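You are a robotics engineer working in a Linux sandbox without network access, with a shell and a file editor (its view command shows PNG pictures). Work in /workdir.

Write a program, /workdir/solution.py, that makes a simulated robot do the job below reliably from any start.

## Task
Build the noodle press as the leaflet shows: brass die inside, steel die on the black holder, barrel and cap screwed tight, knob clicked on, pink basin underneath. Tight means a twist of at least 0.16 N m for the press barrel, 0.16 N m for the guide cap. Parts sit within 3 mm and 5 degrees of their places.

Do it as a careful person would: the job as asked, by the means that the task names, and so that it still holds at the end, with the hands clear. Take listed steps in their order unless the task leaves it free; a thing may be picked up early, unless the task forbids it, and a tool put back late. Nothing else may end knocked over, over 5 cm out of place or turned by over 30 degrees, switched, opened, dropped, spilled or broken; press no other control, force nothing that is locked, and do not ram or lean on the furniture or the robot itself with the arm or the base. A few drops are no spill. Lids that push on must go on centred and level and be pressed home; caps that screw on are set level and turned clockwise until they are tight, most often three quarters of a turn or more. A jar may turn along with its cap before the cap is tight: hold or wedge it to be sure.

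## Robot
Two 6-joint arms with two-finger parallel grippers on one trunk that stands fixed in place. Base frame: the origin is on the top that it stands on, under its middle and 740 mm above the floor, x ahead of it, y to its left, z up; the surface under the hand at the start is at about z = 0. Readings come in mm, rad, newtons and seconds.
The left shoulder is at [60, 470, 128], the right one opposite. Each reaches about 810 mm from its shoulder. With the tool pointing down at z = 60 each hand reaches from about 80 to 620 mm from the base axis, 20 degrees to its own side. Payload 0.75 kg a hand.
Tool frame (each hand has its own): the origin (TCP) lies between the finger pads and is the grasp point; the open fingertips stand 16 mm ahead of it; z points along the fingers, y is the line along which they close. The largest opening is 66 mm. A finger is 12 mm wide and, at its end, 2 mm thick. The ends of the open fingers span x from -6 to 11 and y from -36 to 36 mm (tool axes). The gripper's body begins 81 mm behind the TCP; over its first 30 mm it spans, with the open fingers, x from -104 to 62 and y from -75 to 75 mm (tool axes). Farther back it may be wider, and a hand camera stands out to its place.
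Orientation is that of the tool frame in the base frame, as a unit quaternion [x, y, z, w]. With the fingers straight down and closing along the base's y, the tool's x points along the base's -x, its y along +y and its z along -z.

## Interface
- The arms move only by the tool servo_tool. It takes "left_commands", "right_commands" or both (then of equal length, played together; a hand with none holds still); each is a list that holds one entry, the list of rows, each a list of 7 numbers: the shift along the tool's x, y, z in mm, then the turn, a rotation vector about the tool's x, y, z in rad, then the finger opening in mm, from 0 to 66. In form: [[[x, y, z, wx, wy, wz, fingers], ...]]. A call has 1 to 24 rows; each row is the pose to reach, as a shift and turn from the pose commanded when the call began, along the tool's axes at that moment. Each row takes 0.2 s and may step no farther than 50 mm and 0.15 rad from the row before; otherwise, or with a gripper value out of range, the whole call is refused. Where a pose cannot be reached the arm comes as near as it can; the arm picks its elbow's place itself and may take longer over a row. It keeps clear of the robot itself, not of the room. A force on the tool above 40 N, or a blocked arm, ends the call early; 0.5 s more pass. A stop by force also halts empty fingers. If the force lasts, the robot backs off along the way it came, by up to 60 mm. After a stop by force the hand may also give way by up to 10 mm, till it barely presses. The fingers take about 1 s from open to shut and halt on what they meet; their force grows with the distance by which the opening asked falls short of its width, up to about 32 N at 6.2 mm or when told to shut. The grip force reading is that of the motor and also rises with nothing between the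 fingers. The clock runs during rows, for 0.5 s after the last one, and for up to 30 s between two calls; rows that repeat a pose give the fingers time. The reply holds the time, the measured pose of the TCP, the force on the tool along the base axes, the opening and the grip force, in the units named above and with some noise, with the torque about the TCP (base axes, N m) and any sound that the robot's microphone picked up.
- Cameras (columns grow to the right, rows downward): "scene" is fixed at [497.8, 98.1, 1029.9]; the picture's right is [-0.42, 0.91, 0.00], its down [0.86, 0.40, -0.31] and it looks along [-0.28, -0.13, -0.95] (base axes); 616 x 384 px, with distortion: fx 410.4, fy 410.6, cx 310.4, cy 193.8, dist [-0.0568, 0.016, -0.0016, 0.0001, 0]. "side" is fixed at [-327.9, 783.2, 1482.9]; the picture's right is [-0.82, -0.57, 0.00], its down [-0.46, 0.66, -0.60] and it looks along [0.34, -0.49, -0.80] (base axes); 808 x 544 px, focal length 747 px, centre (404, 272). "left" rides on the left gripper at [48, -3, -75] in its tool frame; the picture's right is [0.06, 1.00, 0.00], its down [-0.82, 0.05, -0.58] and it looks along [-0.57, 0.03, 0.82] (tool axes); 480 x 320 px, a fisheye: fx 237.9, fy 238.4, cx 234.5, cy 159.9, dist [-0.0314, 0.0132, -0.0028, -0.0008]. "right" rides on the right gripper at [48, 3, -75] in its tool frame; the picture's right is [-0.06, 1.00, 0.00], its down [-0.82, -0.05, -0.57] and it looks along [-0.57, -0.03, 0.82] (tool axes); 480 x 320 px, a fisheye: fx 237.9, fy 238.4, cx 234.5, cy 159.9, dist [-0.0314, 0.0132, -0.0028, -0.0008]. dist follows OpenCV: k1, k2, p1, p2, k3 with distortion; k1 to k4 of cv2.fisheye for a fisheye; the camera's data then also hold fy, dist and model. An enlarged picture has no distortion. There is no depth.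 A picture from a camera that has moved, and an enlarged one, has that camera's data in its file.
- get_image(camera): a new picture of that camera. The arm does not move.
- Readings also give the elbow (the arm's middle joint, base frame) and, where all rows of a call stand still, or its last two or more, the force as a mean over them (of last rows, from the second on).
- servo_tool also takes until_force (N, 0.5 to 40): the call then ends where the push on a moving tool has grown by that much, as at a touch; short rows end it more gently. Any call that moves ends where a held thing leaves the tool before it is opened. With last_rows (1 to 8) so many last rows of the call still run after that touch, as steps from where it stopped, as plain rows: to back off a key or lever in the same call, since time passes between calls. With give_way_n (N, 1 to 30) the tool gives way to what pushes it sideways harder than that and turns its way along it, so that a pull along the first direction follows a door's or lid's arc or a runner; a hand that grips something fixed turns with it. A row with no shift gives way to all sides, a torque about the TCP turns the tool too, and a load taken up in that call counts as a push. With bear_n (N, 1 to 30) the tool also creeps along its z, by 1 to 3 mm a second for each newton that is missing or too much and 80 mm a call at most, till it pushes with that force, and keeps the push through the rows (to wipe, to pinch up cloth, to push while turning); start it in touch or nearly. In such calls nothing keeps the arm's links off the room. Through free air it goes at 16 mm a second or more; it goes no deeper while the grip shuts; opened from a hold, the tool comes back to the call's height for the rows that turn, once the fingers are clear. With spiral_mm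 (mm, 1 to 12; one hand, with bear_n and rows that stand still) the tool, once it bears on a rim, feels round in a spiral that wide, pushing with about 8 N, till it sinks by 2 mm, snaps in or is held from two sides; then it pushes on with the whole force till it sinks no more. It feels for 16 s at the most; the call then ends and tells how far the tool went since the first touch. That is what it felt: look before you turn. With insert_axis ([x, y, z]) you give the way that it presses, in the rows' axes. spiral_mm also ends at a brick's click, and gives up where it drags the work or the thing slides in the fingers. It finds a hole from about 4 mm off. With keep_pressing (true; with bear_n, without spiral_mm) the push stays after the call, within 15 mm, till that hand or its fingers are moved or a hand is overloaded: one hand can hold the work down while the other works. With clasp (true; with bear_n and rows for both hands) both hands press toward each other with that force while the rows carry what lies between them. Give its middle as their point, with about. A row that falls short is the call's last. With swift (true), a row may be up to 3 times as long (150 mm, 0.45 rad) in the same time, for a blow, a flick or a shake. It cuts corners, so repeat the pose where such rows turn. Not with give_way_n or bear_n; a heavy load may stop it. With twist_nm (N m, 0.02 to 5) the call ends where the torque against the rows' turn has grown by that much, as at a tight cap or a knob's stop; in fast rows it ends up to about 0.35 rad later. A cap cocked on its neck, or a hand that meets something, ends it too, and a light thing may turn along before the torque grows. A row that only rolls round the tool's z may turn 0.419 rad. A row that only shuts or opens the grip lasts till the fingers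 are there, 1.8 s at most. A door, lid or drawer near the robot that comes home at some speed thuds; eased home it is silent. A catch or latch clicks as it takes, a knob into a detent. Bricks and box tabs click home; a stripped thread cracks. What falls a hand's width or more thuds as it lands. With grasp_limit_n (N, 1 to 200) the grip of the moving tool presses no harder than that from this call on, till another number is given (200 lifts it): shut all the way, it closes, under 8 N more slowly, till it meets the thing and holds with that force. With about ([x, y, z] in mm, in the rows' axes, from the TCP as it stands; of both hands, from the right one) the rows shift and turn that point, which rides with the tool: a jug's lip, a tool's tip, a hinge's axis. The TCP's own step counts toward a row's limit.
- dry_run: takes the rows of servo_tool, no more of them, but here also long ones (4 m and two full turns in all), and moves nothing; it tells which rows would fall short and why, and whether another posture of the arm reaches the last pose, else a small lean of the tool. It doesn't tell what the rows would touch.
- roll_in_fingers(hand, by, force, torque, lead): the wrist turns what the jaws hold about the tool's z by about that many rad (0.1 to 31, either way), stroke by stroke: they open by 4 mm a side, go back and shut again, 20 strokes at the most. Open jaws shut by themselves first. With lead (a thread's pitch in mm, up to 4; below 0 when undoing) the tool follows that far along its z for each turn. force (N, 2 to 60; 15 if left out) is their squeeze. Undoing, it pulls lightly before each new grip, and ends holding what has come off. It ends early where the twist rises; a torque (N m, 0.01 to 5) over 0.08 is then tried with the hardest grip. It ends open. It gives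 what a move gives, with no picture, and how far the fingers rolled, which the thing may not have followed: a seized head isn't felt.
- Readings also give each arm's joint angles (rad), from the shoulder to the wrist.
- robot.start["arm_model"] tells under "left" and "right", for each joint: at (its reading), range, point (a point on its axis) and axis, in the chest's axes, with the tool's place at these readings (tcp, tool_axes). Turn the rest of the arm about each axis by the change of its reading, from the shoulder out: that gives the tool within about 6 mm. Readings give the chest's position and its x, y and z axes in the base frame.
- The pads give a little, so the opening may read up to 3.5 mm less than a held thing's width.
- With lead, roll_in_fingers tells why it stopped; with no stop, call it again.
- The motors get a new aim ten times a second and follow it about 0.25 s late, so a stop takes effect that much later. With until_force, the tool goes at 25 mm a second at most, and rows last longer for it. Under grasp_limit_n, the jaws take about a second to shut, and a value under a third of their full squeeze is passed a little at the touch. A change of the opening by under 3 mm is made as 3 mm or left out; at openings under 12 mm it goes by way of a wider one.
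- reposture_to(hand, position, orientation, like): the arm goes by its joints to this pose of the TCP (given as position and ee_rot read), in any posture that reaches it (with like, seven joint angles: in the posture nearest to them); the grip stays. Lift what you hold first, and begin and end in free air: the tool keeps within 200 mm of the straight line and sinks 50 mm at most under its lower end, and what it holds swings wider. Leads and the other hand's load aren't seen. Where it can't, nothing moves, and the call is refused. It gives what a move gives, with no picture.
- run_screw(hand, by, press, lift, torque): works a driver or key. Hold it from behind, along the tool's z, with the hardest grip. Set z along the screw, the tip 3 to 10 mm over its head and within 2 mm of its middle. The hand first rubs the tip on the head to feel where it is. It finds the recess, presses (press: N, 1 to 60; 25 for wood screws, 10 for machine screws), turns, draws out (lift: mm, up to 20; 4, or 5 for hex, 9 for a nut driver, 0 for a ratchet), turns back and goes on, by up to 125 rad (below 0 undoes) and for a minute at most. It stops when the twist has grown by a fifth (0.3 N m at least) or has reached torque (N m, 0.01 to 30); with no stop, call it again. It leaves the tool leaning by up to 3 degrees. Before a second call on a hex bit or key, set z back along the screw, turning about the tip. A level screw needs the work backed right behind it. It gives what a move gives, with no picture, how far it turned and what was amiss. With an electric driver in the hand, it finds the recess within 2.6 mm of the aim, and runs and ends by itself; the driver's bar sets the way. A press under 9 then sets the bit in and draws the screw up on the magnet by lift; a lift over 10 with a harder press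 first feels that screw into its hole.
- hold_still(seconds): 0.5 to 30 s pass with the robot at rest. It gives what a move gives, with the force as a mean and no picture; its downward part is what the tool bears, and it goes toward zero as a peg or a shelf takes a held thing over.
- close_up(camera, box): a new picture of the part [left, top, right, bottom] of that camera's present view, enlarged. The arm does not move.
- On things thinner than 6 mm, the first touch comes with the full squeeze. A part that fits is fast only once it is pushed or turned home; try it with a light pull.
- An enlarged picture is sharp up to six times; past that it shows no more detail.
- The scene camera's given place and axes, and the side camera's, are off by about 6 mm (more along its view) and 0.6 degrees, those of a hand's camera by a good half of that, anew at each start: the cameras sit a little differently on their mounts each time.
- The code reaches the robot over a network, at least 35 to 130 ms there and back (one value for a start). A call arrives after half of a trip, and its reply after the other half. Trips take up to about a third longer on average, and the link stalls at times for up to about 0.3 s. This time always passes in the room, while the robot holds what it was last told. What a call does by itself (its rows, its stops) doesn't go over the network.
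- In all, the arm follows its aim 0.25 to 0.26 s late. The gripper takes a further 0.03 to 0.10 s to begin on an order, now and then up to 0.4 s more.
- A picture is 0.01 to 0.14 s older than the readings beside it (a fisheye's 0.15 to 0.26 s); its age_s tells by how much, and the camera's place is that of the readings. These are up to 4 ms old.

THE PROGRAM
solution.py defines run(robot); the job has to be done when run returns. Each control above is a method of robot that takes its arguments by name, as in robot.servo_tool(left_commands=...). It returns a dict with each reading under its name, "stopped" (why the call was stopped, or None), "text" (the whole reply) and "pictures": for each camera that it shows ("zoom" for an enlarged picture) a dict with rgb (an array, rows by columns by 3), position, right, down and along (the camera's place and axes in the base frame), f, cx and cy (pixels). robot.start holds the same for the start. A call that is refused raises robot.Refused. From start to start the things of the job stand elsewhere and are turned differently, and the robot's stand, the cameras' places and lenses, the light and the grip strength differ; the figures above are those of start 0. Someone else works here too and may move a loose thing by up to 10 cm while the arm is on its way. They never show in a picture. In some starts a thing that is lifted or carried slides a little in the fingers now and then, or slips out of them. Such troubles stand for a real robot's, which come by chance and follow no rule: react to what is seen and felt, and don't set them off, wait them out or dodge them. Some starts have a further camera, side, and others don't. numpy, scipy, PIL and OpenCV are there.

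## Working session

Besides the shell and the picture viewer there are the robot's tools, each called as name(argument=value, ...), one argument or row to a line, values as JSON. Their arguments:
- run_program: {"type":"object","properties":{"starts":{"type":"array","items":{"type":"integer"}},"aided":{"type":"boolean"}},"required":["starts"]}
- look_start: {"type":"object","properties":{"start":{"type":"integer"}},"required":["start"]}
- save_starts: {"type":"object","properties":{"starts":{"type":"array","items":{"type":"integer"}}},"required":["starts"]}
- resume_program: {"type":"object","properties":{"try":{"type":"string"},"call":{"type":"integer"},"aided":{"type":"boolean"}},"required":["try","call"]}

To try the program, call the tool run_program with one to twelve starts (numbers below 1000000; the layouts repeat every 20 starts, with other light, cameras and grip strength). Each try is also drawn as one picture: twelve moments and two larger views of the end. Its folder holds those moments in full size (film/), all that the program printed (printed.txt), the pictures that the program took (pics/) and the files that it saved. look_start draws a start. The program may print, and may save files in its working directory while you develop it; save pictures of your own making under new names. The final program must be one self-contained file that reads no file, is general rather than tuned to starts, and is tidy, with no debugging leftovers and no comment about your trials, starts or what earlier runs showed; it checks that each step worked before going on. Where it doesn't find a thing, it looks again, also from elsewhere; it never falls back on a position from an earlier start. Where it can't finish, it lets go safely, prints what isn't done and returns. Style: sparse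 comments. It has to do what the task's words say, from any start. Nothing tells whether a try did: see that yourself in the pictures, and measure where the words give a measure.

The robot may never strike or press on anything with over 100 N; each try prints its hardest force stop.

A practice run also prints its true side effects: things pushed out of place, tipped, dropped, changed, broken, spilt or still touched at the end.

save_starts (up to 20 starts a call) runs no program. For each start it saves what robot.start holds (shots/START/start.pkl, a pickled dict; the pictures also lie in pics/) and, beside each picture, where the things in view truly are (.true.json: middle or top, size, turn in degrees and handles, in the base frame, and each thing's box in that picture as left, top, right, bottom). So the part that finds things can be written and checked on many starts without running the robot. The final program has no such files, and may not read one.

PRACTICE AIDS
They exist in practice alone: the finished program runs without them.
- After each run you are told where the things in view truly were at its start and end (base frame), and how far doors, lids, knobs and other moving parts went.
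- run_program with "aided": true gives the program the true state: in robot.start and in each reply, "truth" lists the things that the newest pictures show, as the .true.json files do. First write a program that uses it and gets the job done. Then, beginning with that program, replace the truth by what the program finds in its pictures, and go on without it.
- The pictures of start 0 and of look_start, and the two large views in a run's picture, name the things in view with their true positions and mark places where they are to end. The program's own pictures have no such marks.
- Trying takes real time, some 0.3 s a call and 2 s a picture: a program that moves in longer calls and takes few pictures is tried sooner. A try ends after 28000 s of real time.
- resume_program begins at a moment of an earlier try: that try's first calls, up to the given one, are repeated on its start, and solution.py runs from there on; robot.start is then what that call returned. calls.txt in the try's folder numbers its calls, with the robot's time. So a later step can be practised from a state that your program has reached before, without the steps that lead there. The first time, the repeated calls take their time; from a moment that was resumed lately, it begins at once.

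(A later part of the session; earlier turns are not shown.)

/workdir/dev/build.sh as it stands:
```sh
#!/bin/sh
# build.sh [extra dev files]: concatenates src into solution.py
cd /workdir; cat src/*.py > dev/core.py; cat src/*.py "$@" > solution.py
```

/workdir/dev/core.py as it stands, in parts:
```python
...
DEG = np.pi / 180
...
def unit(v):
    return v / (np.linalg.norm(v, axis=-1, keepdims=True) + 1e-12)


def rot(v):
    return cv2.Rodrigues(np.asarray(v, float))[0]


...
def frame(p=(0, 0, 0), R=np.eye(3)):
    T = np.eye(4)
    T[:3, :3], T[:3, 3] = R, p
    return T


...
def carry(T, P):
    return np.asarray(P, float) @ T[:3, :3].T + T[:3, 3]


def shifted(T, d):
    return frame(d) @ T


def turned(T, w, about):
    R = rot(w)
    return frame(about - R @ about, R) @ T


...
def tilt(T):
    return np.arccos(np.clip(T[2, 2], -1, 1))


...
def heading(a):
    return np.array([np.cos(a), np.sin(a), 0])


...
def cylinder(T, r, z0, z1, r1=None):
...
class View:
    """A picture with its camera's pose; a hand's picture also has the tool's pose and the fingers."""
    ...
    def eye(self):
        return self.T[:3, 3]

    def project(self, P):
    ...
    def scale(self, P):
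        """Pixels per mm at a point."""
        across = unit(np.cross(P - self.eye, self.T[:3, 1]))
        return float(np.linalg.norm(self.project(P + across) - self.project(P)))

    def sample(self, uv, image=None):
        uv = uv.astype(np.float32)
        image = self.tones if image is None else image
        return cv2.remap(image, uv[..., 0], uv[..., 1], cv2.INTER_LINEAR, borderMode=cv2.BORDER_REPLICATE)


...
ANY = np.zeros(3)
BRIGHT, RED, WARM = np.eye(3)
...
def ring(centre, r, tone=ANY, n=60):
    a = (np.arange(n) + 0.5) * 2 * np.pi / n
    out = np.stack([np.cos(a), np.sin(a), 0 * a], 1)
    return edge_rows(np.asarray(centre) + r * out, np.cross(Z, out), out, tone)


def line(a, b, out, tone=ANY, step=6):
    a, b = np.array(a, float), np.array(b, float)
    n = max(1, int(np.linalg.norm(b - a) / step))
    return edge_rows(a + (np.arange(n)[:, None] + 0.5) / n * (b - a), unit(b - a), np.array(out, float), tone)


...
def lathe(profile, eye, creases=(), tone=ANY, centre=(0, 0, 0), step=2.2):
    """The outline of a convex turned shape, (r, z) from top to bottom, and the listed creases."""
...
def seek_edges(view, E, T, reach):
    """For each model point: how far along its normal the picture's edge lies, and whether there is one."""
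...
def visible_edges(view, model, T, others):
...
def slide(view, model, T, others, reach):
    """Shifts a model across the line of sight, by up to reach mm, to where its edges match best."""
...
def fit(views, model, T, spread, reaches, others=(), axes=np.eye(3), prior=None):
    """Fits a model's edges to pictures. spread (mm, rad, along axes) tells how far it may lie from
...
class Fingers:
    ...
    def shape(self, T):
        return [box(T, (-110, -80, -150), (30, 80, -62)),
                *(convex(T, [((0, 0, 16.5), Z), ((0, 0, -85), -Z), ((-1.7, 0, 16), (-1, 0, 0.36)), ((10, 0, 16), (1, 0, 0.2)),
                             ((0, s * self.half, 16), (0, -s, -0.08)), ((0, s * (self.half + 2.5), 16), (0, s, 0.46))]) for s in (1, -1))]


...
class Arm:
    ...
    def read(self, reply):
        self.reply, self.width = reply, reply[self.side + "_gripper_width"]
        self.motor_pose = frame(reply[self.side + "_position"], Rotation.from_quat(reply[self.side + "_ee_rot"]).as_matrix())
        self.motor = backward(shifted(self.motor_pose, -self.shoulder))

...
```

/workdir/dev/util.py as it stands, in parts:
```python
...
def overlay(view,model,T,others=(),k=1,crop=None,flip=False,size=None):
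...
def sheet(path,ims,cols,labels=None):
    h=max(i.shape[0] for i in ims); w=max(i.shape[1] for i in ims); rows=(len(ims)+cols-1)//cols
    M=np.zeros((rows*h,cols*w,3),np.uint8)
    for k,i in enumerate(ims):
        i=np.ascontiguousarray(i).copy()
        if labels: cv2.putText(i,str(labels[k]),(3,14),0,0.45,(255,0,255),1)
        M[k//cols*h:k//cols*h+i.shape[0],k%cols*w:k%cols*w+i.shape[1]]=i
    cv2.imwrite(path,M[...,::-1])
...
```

View /workdir/v/a.png

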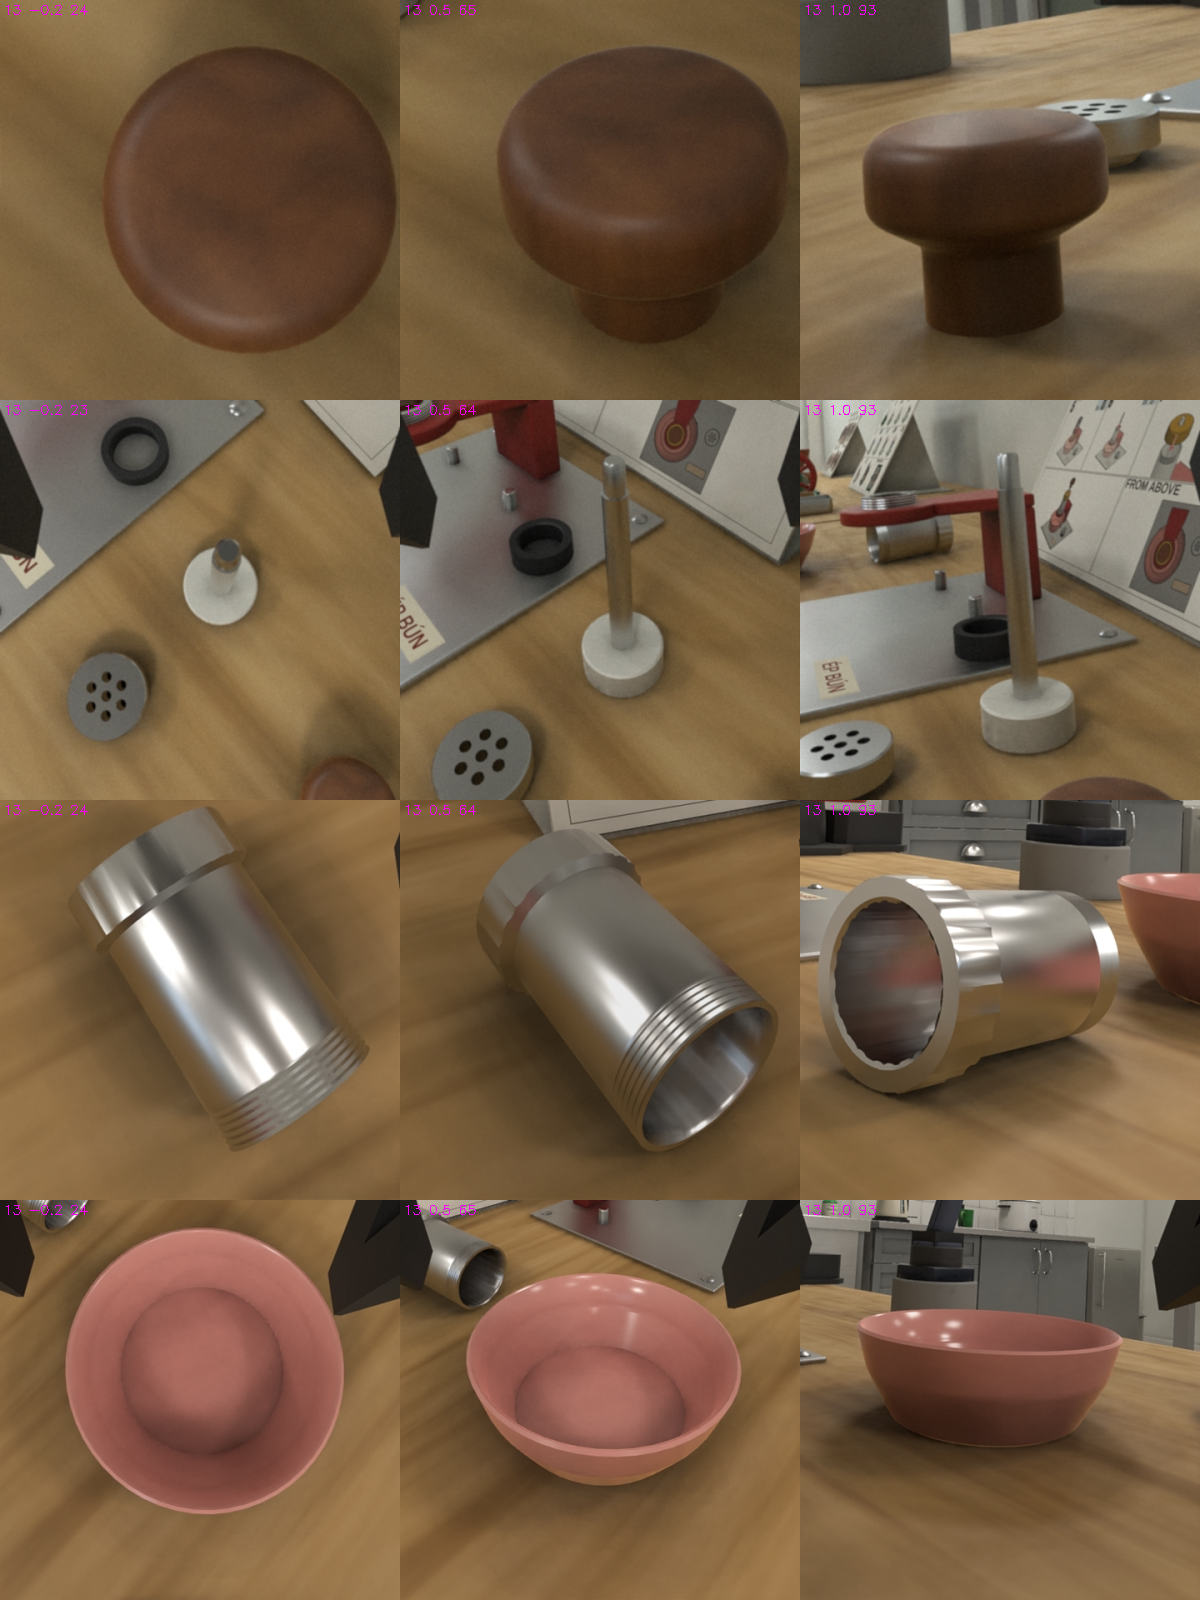

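```bash
cd /workdir && cat > dev/m2.py <<'E'
from util import *
name=sys.argv[1]; h=float(sys.argv[2]); H=float(sys.argv[3]); ims=[]; k=560/max(2*h,H+16); lab=[]
for d in sorted(glob.glob('runs/019*')):
    T,S,log=pickle.load(open(d+'/log.pkl','rb'))
    for n,s,lean,p,Tc,c in log:
        if name in n and p.get('model')!='fisheye' and lean==1.0:
            v=View(p,Tc); c=c*[1,1,0]; u=unit(np.cross(c-v.eye,Z))
            a,z=np.meshgrid(np.arange(-h,h,1/k),np.arange(H+8,-8,-1/k)); im=v.sample(v.project(c+a[...,None]*u+z[...,None]*Z),v.rgb)
            o=im.copy()
            for zz in range(0,int(H)+6,5): cv2.line(o,(0,int((H+8-zz)*k)),(2000,int((H+8-zz)*k)),(0,255,0) if zz%10 else (0,0,255),1)
            for aa in range(-int(h)//5*5,int(h),5): cv2.line(o,(int((aa+h)*k),0),(int((aa+h)*k),2000),(0,255,0) if aa%10 else (0,0,255),1)
            ims.append(cv2.addWeighted(im,.75,o,.25,0)); lab.append(f'{d[-2:]} elev {np.degrees(np.arcsin(unit(v.eye-c)[2])):.0f} dist {np.linalg.norm(v.eye-c):.0f}')
sheet('v/a.png',ims[:4],2,lab)
E
python3 dev/m2.py knob 32 40
```

```text
(no output)
```

View /workdir/v/a.png

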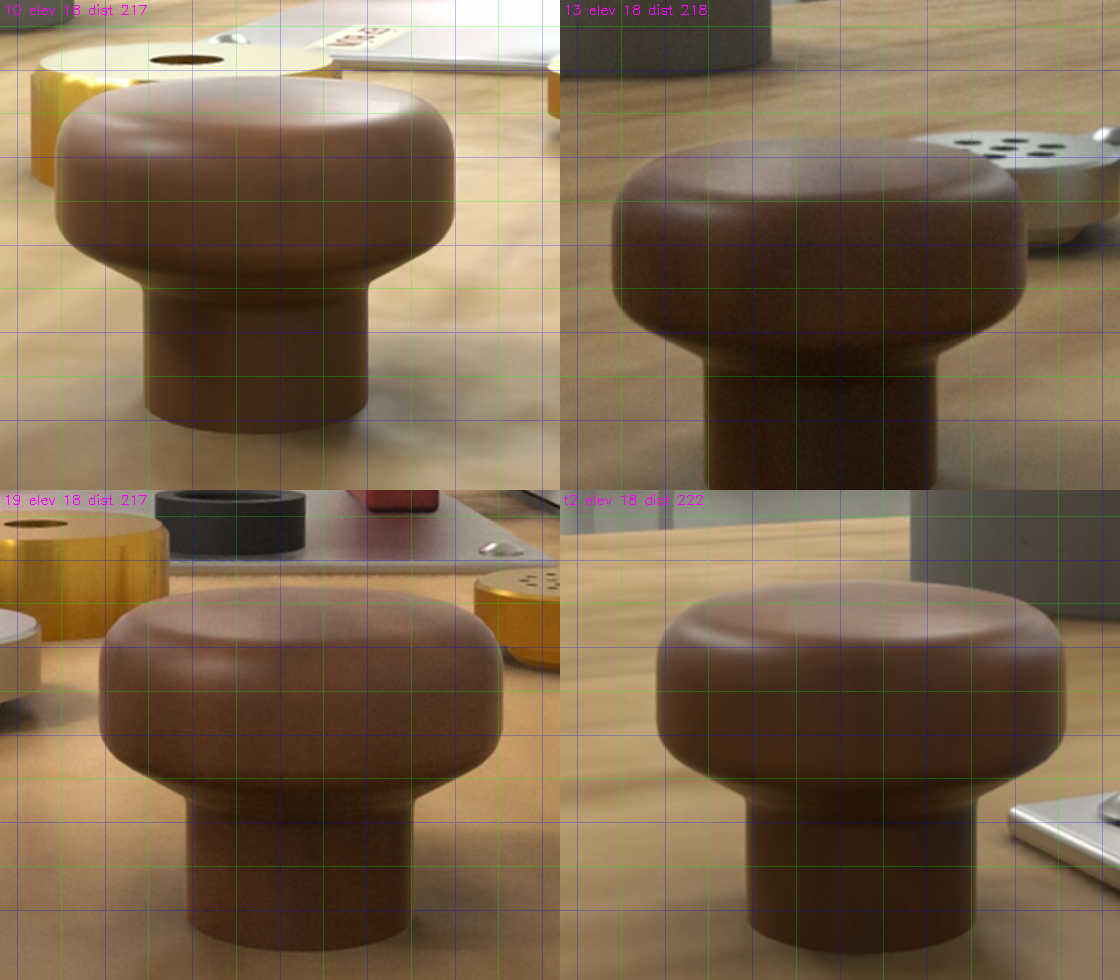

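```bash
cd /workdir && python3 dev/m2.py plunger 30 130 && cp v/a.png v/b.png && python3 dev/m2.py basin 80 55 && python3 -c "
import cv2,numpy as np
a=cv2.imread('v/a.png');b=cv2.imread('v/b.png');print(a.shape,b.shape)
b=np.hstack([b[:b.shape[0]//2],b[b.shape[0]//2:]]) if b.shape[0]>700 else b
b=cv2.resize(b,None,fx=1.2,fy=1.2)
M=np.zeros((a.shape[0]+b.shape[0],max(a.shape[1],b.shape[1]),3),np.uint8);M[:a.shape[0],:a.shape[1]]=a;M[a.shape[0]:,:b.shape[1]]=b;cv2.imwrite('v/a.png',M)"
```

```text
(498, 1120, 3) (1120, 462, 3)
```

View /workdir/v/a.png

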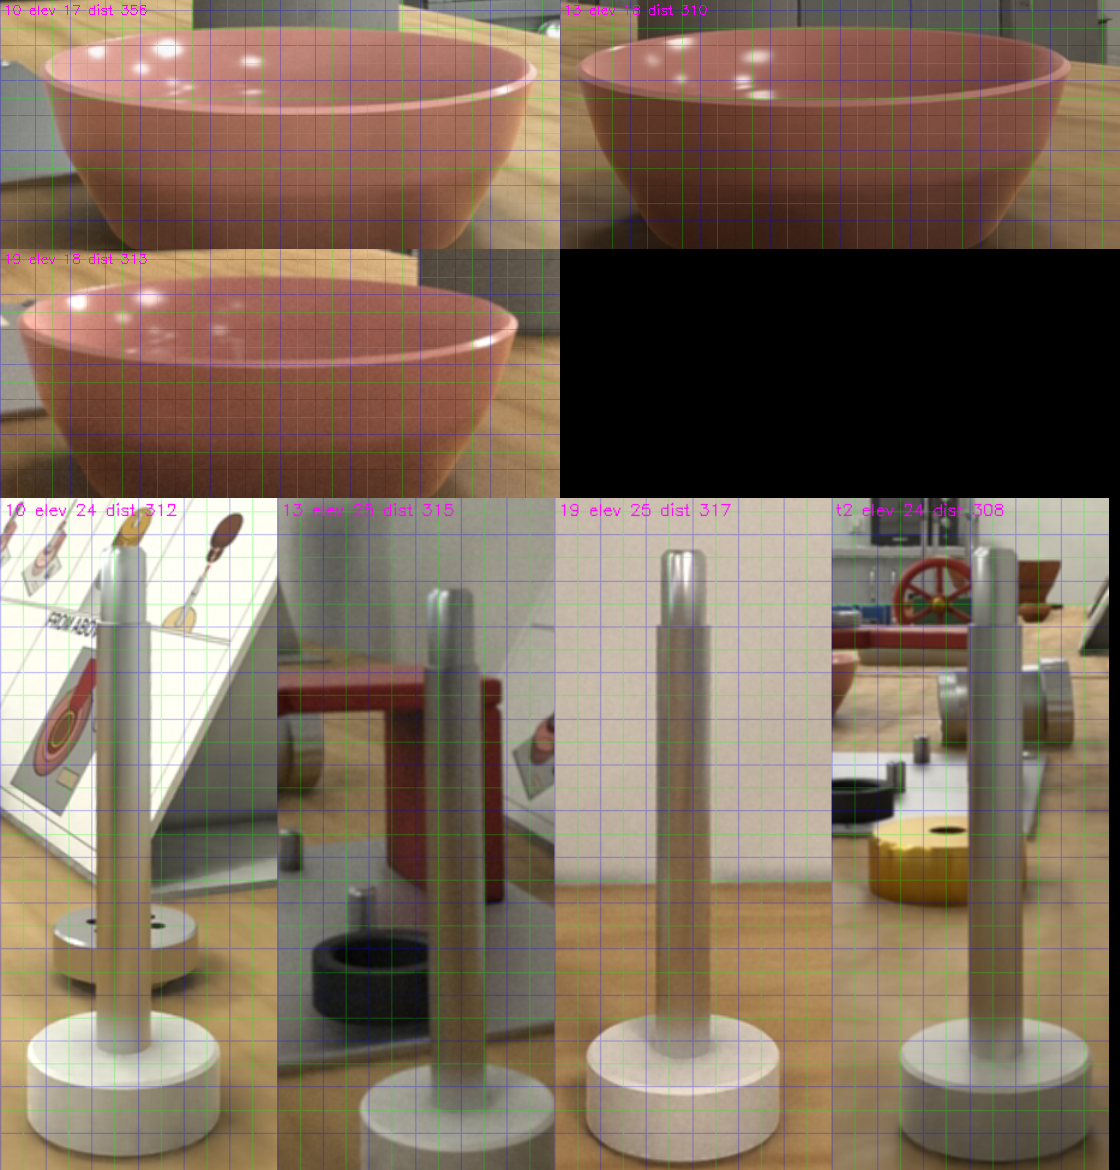

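```bash
cd /workdir && python3 - <<'E'
import pickle
L=pickle.load(open('dev/layouts.pkl','rb'))
for k in (0,1,2): print(L[k]['press barrel'], L[k]['leaflet'])
print({k:v['size'] for k,v in L[3].items()})
E
cat > src/c_parts.py <<'E'


class Part:
    """A turned part: z runs along its axis from the middle of its foot. Its pieces are convex profiles."""
    pieces, holes, hole, tone = (), (), 0, ANY

    def __init__(self):
        points = np.vstack([profile for profile, _ in self.pieces])
        self.radius, self.height = points.max(0)
        self.middle = self.height / 2 * Z

    def edges(self, eye):
        parts = [lathe(profile, eye, creases, self.tone) for profile, creases in self.pieces]
        if eye[2] > self.height:
            parts += [ring(p + self.height * Z, self.hole, -BRIGHT, int(6 + 3 * self.hole)) for p in self.holes]
        return np.vstack(parts)

    def solids(self, T):
        return [cylinder(T, r1, z1, z0, r0) for profile, _ in self.pieces
                for (r0, z0), (r1, z1) in zip(profile, profile[1:])]


def circle_of(n, r, start=0.0):
    return [r * heading(start + 2 * np.pi * i / n) for i in range(n)]


class Die(Part):
    pieces = ([(20, 15), (21, 14), (21, 5)], ()), ([(13.7, 5), (13.7, 1.5), (12, 0)], ())


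class BrassDie(Die):
    name, tone = "brass die", WARM
    holes, hole = [0 * X, *circle_of(6, 5.5), *circle_of(12, 11, 15 * DEG)], 1.1


class SteelDie(Die):
    name = "steel die"
    holes, hole = [0 * X, *circle_of(6, 9.2)], 2.75


class Cap(Part):
    name, tone = "cap", WARM
    pieces = ([(27, 21), (28.2, 19.5), (28.2, 0)], ()),
    holes, hole = [0 * X], 6.6


class Knob(Part):
    name = "knob"
    pieces = ([(17, 36), (20.5, 35), (22.3, 33), (23, 30.5), (23, 21.5), (21.5, 19), (13, 14)], ()), ([(13, 14), (13, 0)], ())


class Plunger(Part):
    name = "plunger"
    pieces = (([(3.8, 125), (5, 123.5), (5, 109)], ()), ([(6, 109), (6, 14)], ()), ([(20, 14), (20.8, 13.2), (20.8, 0)], ()))


class Barrel(Part):
    name = "barrel"
    pieces = ([(24, 85), (24, 20)], (0,)), ([(27.7, 20), (27.7, 0)], (0, 1))

    def edges(self, eye):
        mouths = [ring(85 * Z, 21.5)] if eye[2] > 85 else [ring(0 * Z, 22)] if eye[2] < 0 else []
        return np.vstack([super().edges(eye), *mouths])


class Basin(Part):
    name, tone = "basin", RED - WARM
    pieces = ([(70, 46.5), (62, 20), (50, 0)], (0,)),
E
cat > dev/m3.py <<'E'
from util import *
PARTS={'fine':BrassDie,'coarse':SteelDie,'cap':Cap,'knob':Knob,'plunger':Plunger,'barrel':Barrel,'basin':Basin}
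def start_pose(key,m,c,t):
    if key=='barrel':
        return None
    return frame(c*[1,1,0])
def yawsearch(v,m,T,period):
    best=None
    for a in np.arange(0,period,2*DEG):
        U=T@frame(R=rot(a*Z)); s=-v.sample(v.project(carry(U,np.array(m.holes)+m.height*Z))[None])[0,:,0].mean()
        if best is None or s>best[0]: best=s,U
    return best[1]
def fits(key,runs):
    m=PARTS[key]()
    for d in runs:
        T,S,log=pickle.load(open(d+'/log.pkl','rb'))
        for n,s,lean,p,Tc,c in log:
            if key in n and p.get('model')!='fisheye':
                v=View(p,Tc); res=[]
                if key=='barrel':
                    starts=[frame(c,rot((T[n]['yaw']*DEG+a)*Z)@rot(93*DEG*Y))@frame(-m.middle) for a in (0,np.pi/2,np.pi,-np.pi/2)]
                else: starts=[frame(c*[1,1,0])]
                for G in starts:
                    G,sc=slide(v,m,G,(),14)
                    sp=[3,3,3,.02,.02,.02]
                    G,sh=fit([v],m,G,sp,[3,2,1.5])
                    if 'Die' in type(m).__name__: G=yawsearch(v,m,G,60*DEG); sp[5]=.1
                    G,sh=fit([v],m,G,sp,[1.5,1,.7,.5]); res.append((sh,G))
                sh,G=max(res,key=lambda r:r[0])
                yield d,lean,v,m,G,sh,c,T[n]
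if __name__=='__main__':
    ims=[];lab=[]
    for key in sys.argv[1].split(','):
        for d,lean,v,m,G,sh,c,t in fits(key,sorted(glob.glob('runs/019*'))[int(sys.argv[2]):int(sys.argv[3])]):
            ims.append(overlay(v,m,G,crop=max(m.radius*1.2,m.height*.62),size=520,flip=True)); lab.append(f'{d[-2:]} {lean} {sh:.2f}')
            print(lab[-1],carry(G,m.middle)-c,round(tilt(G)/DEG,1),round(np.arctan2(G[1,2],G[0,2])/DEG),t['yaw'])
    sheet('v/a.png',ims,3,lab)
E
dev/build.sh; python3 dev/m3.py fine,coarse 2 3
```

```text
{'name': 'press barrel', 'centre': [363.0, 224.0, 27.0], 'size': [56.0, 56.0, 85.0], 'yaw': 172.0, 'tilt': 93, 'foot_top_z': [-4.0, 57.0]} {'name': 'leaflet', 'centre': [561.0, 34.0, 133.0], 'size': [420.0, 193.0, 265.0], 'yaw': -95.0, 'tilt': 0, 'foot_top_z': [0.0, 265.0]}
{'name': 'press barrel', 'centre': [255.0, 270.0, 27.0], 'size': [56.0, 56.0, 85.0], 'yaw': -169.0, 'tilt': 93, 'foot_top_z': [-4.0, 57.0]} {'name': 'leaflet', 'centre': [431.0, 60.0, 133.0], 'size': [420.0, 193.0, 265.0], 'yaw': -90.0, 'tilt': 0, 'foot_top_z': [0.0, 265.0]}
{'name': 'press barrel', 'centre': [355.0, 160.0, 27.0], 'size': [56.0, 56.0, 85.0], 'yaw': -172.0, 'tilt': 93, 'foot_top_z': [-4.0, 57.0]} {'name': 'leaflet', 'centre': [531.0, 10.0, 133.0], 'size': [420.0, 193.0, 265.0], 'yaw': -90.0, 'tilt': 0, 'foot_top_z': [0.0, 265.0]}
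{'noodle basin': [140.0, 136.0, 47.0], 'fine die': [42.0, 42.0, 15.0], 'coarse die': [42.0, 42.0, 15.0], 'press plunger': [42.0, 42.0, 125.0], 'press barrel': [56.0, 56.0, 85.0], 'guide cap': [57.0, 57.0, 21.0], 'wooden knob': [46.0, 46.0, 36.0], 'leaflet': [420.0, 193.0, 265.0]}
19 -0.2 0.99 [ 0.6  -1.59 -2.08] 0.4 169 -147.0
19 0.5 0.95 [ 1.61 -1.16 -1.35] 0.5 -162 -147.0
19 1.0 0.82 [-0.29  2.27 -0.81] 0.1 139 -147.0
19 -0.2 0.77 [ 1.31 -2.44 -4.86] 1.5 50 138.0
19 0.5 0.59 [ 1.36 -2.03 -1.5 ] 1.3 -137 138.0
19 1.0 0.77 [-0.79  1.8  -0.13] 0.4 -36 138.0
```

View /workdir/v/a.png

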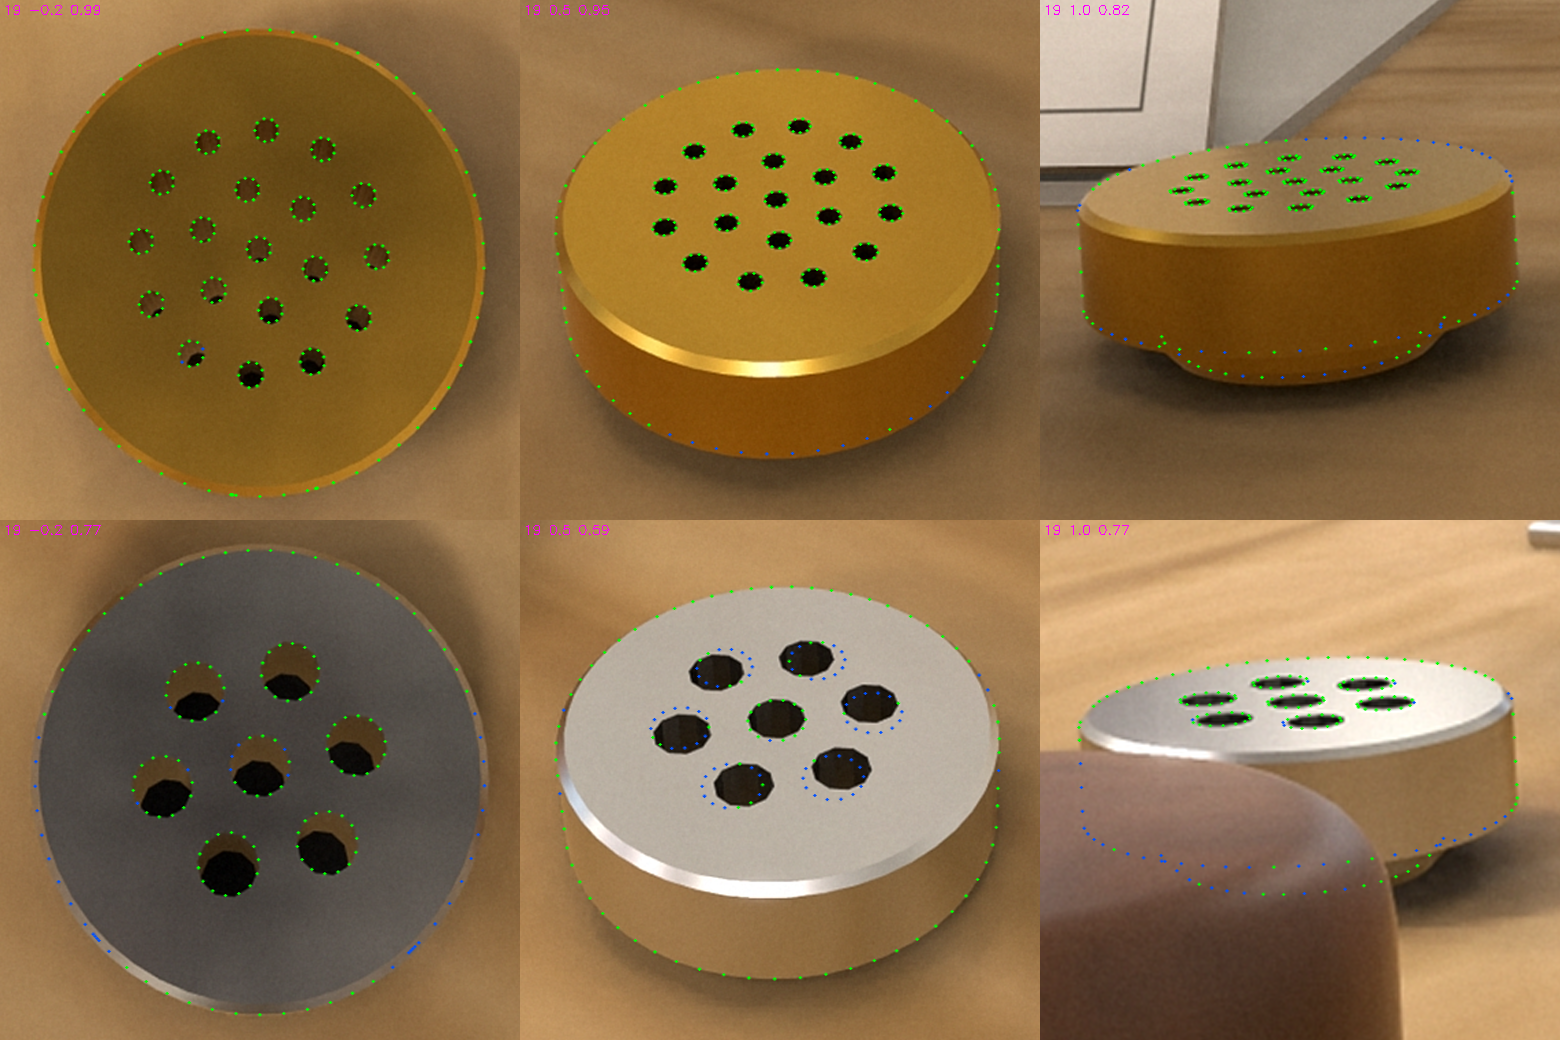

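```bash
cd /workdir && cat > dev/m4.py <<'E'
from m3 import *
import m3
def shape(key,fixed,iters=4,minshare=.55):
    m=PARTS[key](); data=[[v,G] for d,lean,v,mm,G,sh,c,t in fits(key,sorted(glob.glob('runs/019*'))) if sh>minshare]
    prof=[np.array(p,float) for p,_ in m.pieces]; x0=np.concatenate([p.ravel() for p in prof]); n=len(x0)+2
    off=np.cumsum([0]+[p.size for p in prof]); sc=1.0
    holes0=np.array(m.holes) if len(m.holes) else np.zeros((0,3))
    for it in range(iters):
        N=n+6*len(data); H=np.zeros((N,N)); g=np.zeros(N)
        for j,(v,G) in enumerate(data):
            E=visible_edges(v,m,G,()); s=v.scale(carry(G,m.middle)); P,uv,nrm,o,f=seek_edges(v,E,G,max(2,(1.2,.8,.6,.5,.5,.4)[it]*s))
            Gd=np.stack([((v.project(P+.1*e)-uv)*nrm).sum(1)*10 for e in np.eye(3)],1); Gl=Gd@G[:3,:3]
            J=np.zeros((len(E),N)); J[:,n+6*j:n+6*j+6]=np.hstack([Gd,np.cross(P-carry(G,m.middle),Gd)])
            r=np.hypot(E[:,0],E[:,1]); rad=unit(E[:,:3]*[1,1,0])
            for i in range(len(E)):
                if len(holes0) and E[i,9]==-1 and abs(E[i,2]-m.height)<.01:
                    J[i,n-2]=Gl[i]@E[i,6:9]; J[i,n-1]=Gl[i]@(E[i,:3]-m.hole*E[i,6:9])*1 if 0 else Gl[i]@((E[i,:3]-m.hole*E[i,6:9])*[1,1,0])/10; continue
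                best=None
                for pi,p in enumerate(prof):
                    for a in range(len(p)-1):
                        d=p[a+1]-p[a]; k=np.clip((np.array([r[i],E[i,2]])-p[a])@d/(d@d),0,1); e=np.linalg.norm(p[a]+k*d-[r[i],E[i,2]])
                        if best is None or e<best[0]: best=e,off[pi]+2*a,k
                e,b,k=best
                if e>.05: continue
                row=np.array([Gl[i]@rad[i],Gl[i,2]]); J[i,b:b+2]+=(1-k)*row; J[i,b+2:b+4]+=k*row
            w=f/(1+(o/(.25*s))**2)**2/(.1*s)**2
            H+=(J.T*w)@J; g+=(J.T*w)@o; idx=np.arange(n+6*j,n+6*j+6); H[idx,idx]+=np.array([3,3,3,.01,.01,.1])**-2.
        pr=np.full(n,1/.5**2); pr[list(fixed)]=1e7; H[np.arange(n),np.arange(n)]+=pr
        x=np.linalg.solve(H,g)
        for pi,p in enumerate(prof): p+=x[off[pi]:off[pi+1]].reshape(-1,2)
        m.pieces=[(p,c) for p,(_,c) in zip(prof,m.pieces)]; m.hole+=x[n-2]; sc*=1+x[n-1]/10; m.holes=holes0*sc
        for j,dd in enumerate(data):
            y=x[n+6*j:n+6*j+6]; dd[1]=shifted(turned(dd[1],y[3:],carry(dd[1],m.middle)),y[:3])
    print(key,len(data),[np.round(p,2).tolist() for p in prof],round(m.hole,2),round(sc,3))
    return m,data
if __name__=='__main__':
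    for key,fx in (('fine',(1,2,4)),('coarse',(1,2,4)),('cap',(1,5)),('knob',(1,17,6)),('plunger',(1,15,12,14)),('barrel',(1,7)),('basin',(0,5))):
        if key in sys.argv[1]: shape(key,fx,6)
E
python3 dev/m4.py fine,coarse,cap,knob,plunger,barrel,basin
```

```text
fine 12 [[[20.23, 15.0], [21.0, 14.18], [21.0, 4.55]], [[13.7, 5.0], [13.85, 0.86], [12.01, -0.48]]] 1.07 0.997
coarse 10 [[[20.24, 15.0], [21.0, 12.06], [21.0, 4.48]], [[13.7, 5.0], [14.55, 1.2], [12.71, -0.55]]] 2.59 0.988
cap 9 [[[27.45, 21.0], [29.06, 18.13], [28.63, 0.0]]] 6.82 1.0
knob 12 [[[15.43, 36.0], [20.2, 34.45], [22.09, 32.6], [23.0, 30.27], [23.05, 21.8], [21.63, 19.32], [13.51, 14.36]], [[13.05, 14.0], [12.84, 0.0]]] 0.0 1.0
plunger 12 [[[3.06, 125.0], [4.96, 123.09], [4.94, 108.73]], [[5.87, 108.48], [5.86, 14.4]], [[20.0, 14.41], [20.8, 13.43], [20.8, 0.0]]] 0.0 1.0
barrel 8 [[[23.94, 85.0], [24.14, 19.48]], [[27.75, 19.88], [27.49, 0.0]]] 0.0 1.0
basin 10 [[[70.0, 46.56], [62.81, 22.97], [49.95, -0.0]]] 0.0 1.0
```

```bash
cd /workdir && python3 - <<'E'
import re
s=open('src/c_parts.py').read()
s=s.replace("([(20, 15), (21, 14), (21, 5)], ()), ([(13.7, 5), (13.7, 1.5), (12, 0)], ())","([(20.2, 15.5), (21, 14.7), (21, 5)], ()), ([(13.9, 5), (13.9, 1.5), (12.3, 0)], ())")
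s=s.replace("*circle_of(6, 9.2)], 2.75","*circle_of(6, 9.1)], 2.6").replace("15 * DEG)], 1.1","15 * DEG)], 1.07")
s=s.replace("([(27, 21), (28.2, 19.5), (28.2, 0)], ()),","([(27.4, 21), (28.5, 19.5), (28.5, 0)], ()),").replace("[0 * X], 6.6","[0 * X], 6.8")
s=s.replace("([(17, 36), (20.5, 35), (22.3, 33), (23, 30.5), (23, 21.5), (21.5, 19), (13, 14)], ()), ([(13, 14), (13, 0)], ())","([(15.5, 36), (20.2, 34.5), (22.1, 32.6), (23, 30.3), (23, 21.8), (21.6, 19.3), (13, 14)], ()), ([(13, 14), (13, 0)], ())")
s=s.replace("(([(3.8, 125), (5, 123.5), (5, 109)], ()), ([(6, 109), (6, 14)], ()), ([(20, 14), (20.8, 13.2), (20.8, 0)], ()))","([(3.2, 125), (5, 123.2), (5, 108.6)], ()), ([(5.9, 108.6), (5.9, 14.4)], ()), ([(20, 14.4), (20.8, 13.5), (20.8, 0)], ())")
s=s.replace("([(70, 46.5), (62, 20), (50, 0)], (0,)),","([(70, 46.5), (62.8, 23), (50, 0)], (0,)),")
open('src/c_parts.py','w').write(s)
E
dev/build.sh; python3 dev/m3.py cap,barrel,basin 1 2
```

```text
13 -0.2 0.74 [ 1.77 -9.27 -1.56] 0.2 -177 138.0
13 0.5 0.86 [ -0.32 -10.88  -0.41] 1.1 122 138.0
13 1.0 0.39 [ 1.07  0.8  -9.11] 1.4 144 138.0
13 -0.2 0.54 [-1.38 -5.1  -0.19] 92.3 -173 -173.0
13 0.5 0.64 [-7.26 -2.06  6.38] 92.6 -173 -173.0
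13 1.0 0.64 [ 4.13 -0.13  3.04] 93.3 -173 -173.0
13 -0.2 1.00 [-0.69 -5.57 -0.57] 0.3 165 96.0
13 0.5 0.72 [-4.98 -0.29 -4.21] 0.7 -29 96.0
13 1.0 0.61 [-0.12 -6.76 -1.19] 0.3 -22 96.0
```

View /workdir/v/a.png

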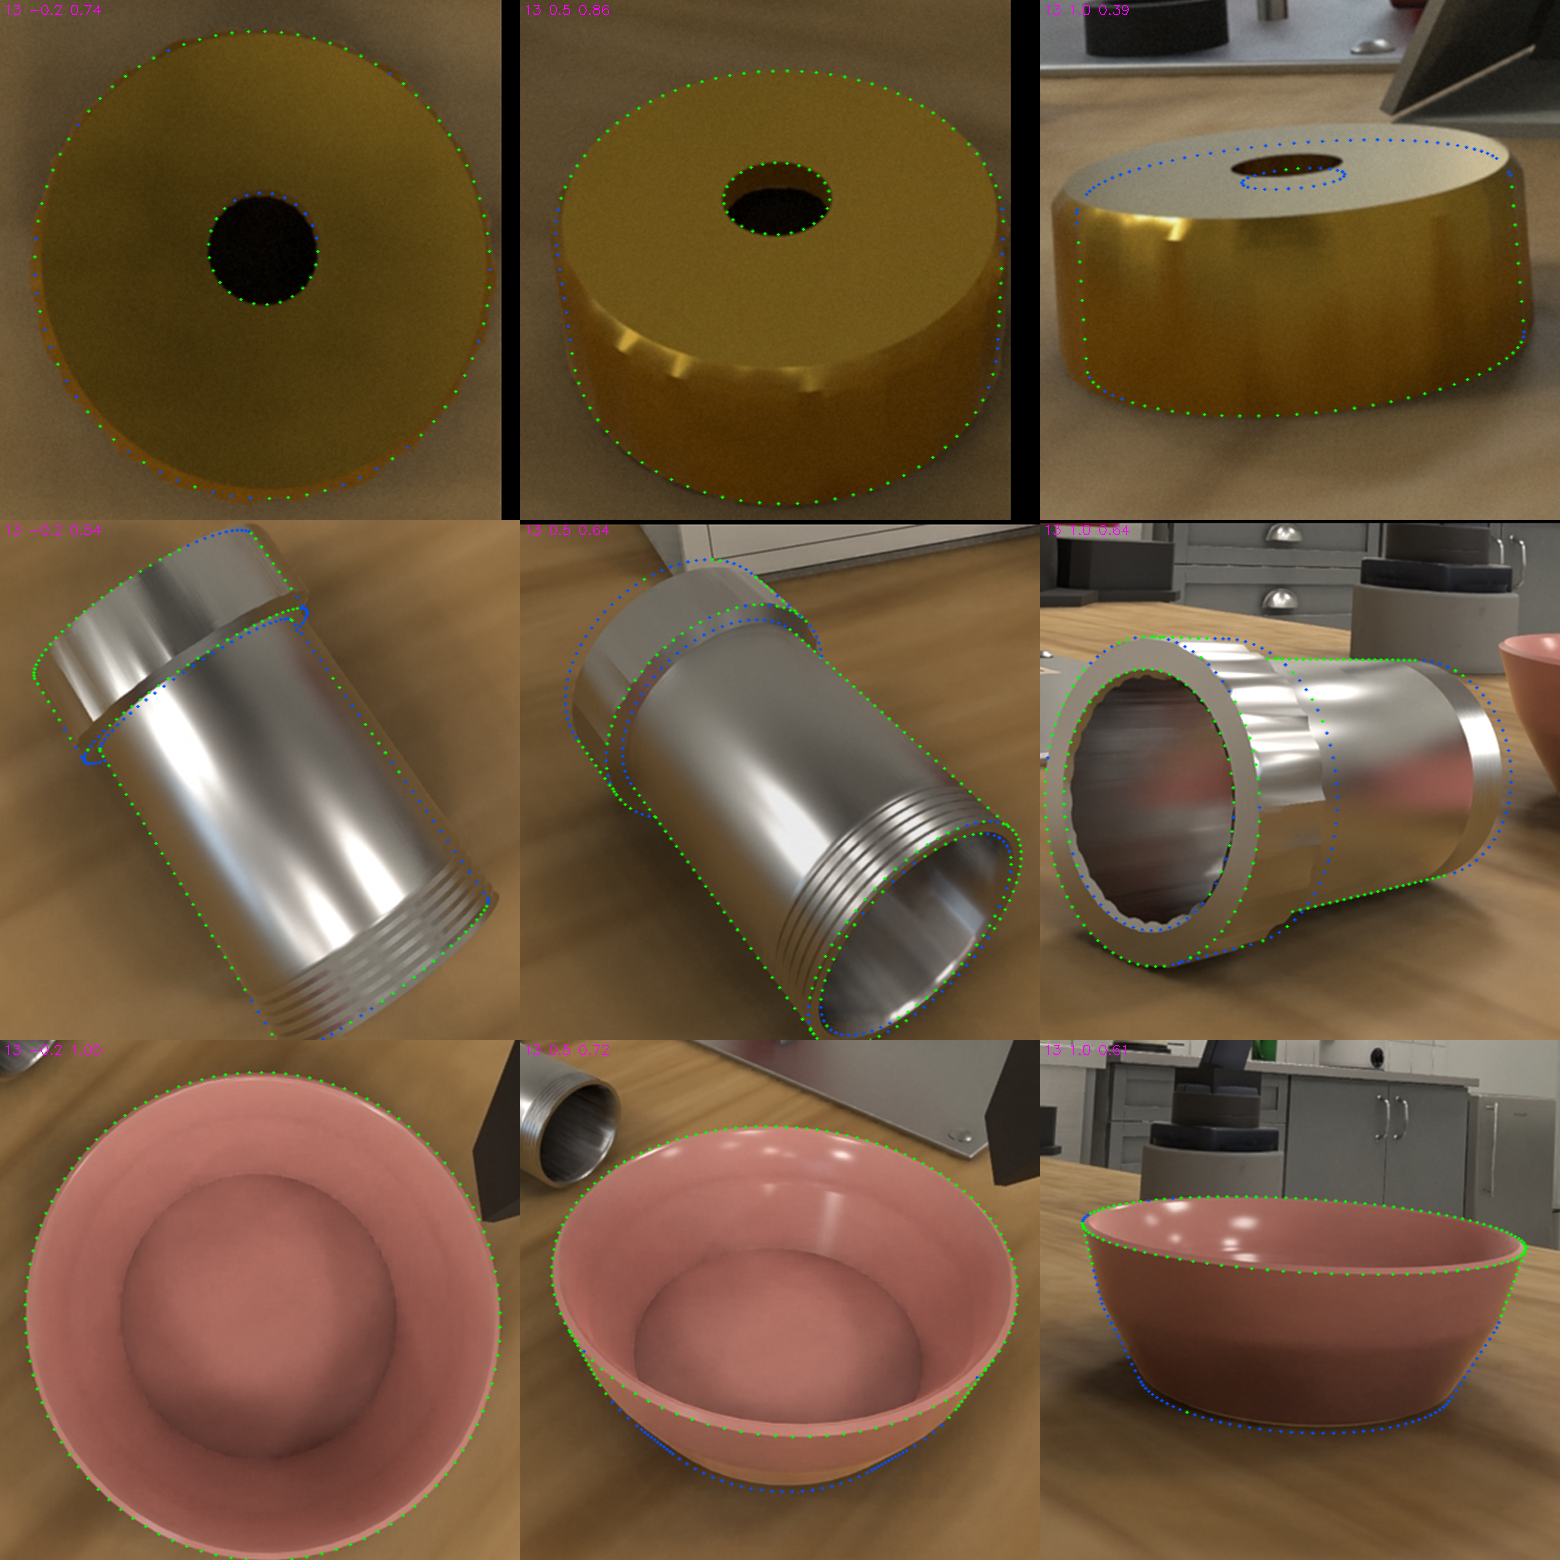

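```bash
cd /workdir && python3 - <<'E'
s=open('src/c_parts.py').read()
s=s.replace("([(24, 85), (24, 20)], (0,)), ([(27.7, 20), (27.7, 0)], (0, 1))","([(24, 85), (24, 19)], (0,)), ([(24, 19), (27.5, 16), (27.5, 0)], (0, 1, 2))")
s=s.replace("([(70, 46.5), (62.8, 23), (50, 0)], (0,)),","([(70, 46.5), (62, 23), (47, 0)], (0,)),").replace('"basin", RED - WARM','"basin", ANY')
open('src/c_parts.py','w').write(s)
E
dev/build.sh; sed -i "s/('barrel',(1,7))/('barrel',(1,))/; s/('basin',(0,5))/('basin',(0,1))/" dev/m4.py; python3 dev/m4.py barrel,basin;  python3 dev/m3.py barrel 0 4
```

```text
barrel 7 [[[24.04, 85.0], [24.01, 19.1]], [[23.89, 19.08], [27.38, 16.31], [27.3, 0.04]]] 0.0 1.0
basin 10 [[[70.0, 46.5], [63.54, 25.43], [48.94, 1.12]]] 0.0 1.0
10 -0.2 0.67 [-3.42  1.42  0.75] 93.4 -160 -160.0
10 0.5 0.57 [-3.01  0.6   2.34] 92.9 -161 -160.0
10 1.0 0.42 [-4.08  0.14 -0.3 ] 92.8 -160 -160.0
13 -0.2 0.63 [-1.76 -5.32  2.2 ] 93.4 -172 -173.0
13 0.5 0.52 [-5.62 -4.28  3.16] 92.6 -175 -173.0
13 1.0 0.74 [4.61 0.34 3.1 ] 93.2 -173 -173.0
19 -0.2 0.67 [-0.59 -0.83  1.47] 93.7 -76 -76.0
19 0.5 0.48 [-3.41 -1.4   4.11] 92.3 -77 -76.0
19 1.0 0.68 [4.93 4.33 0.99] 93.9 -76 -76.0
t2 -0.2 0.71 [-1.25  2.8   0.91] 93.2 -171 -172.0
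t2 0.5 0.54 [-0.6   1.68  1.38] 93.3 -172 -172.0
t2 1.0 0.53 [1.2  8.64 2.22] 92.7 -173 -172.0
```

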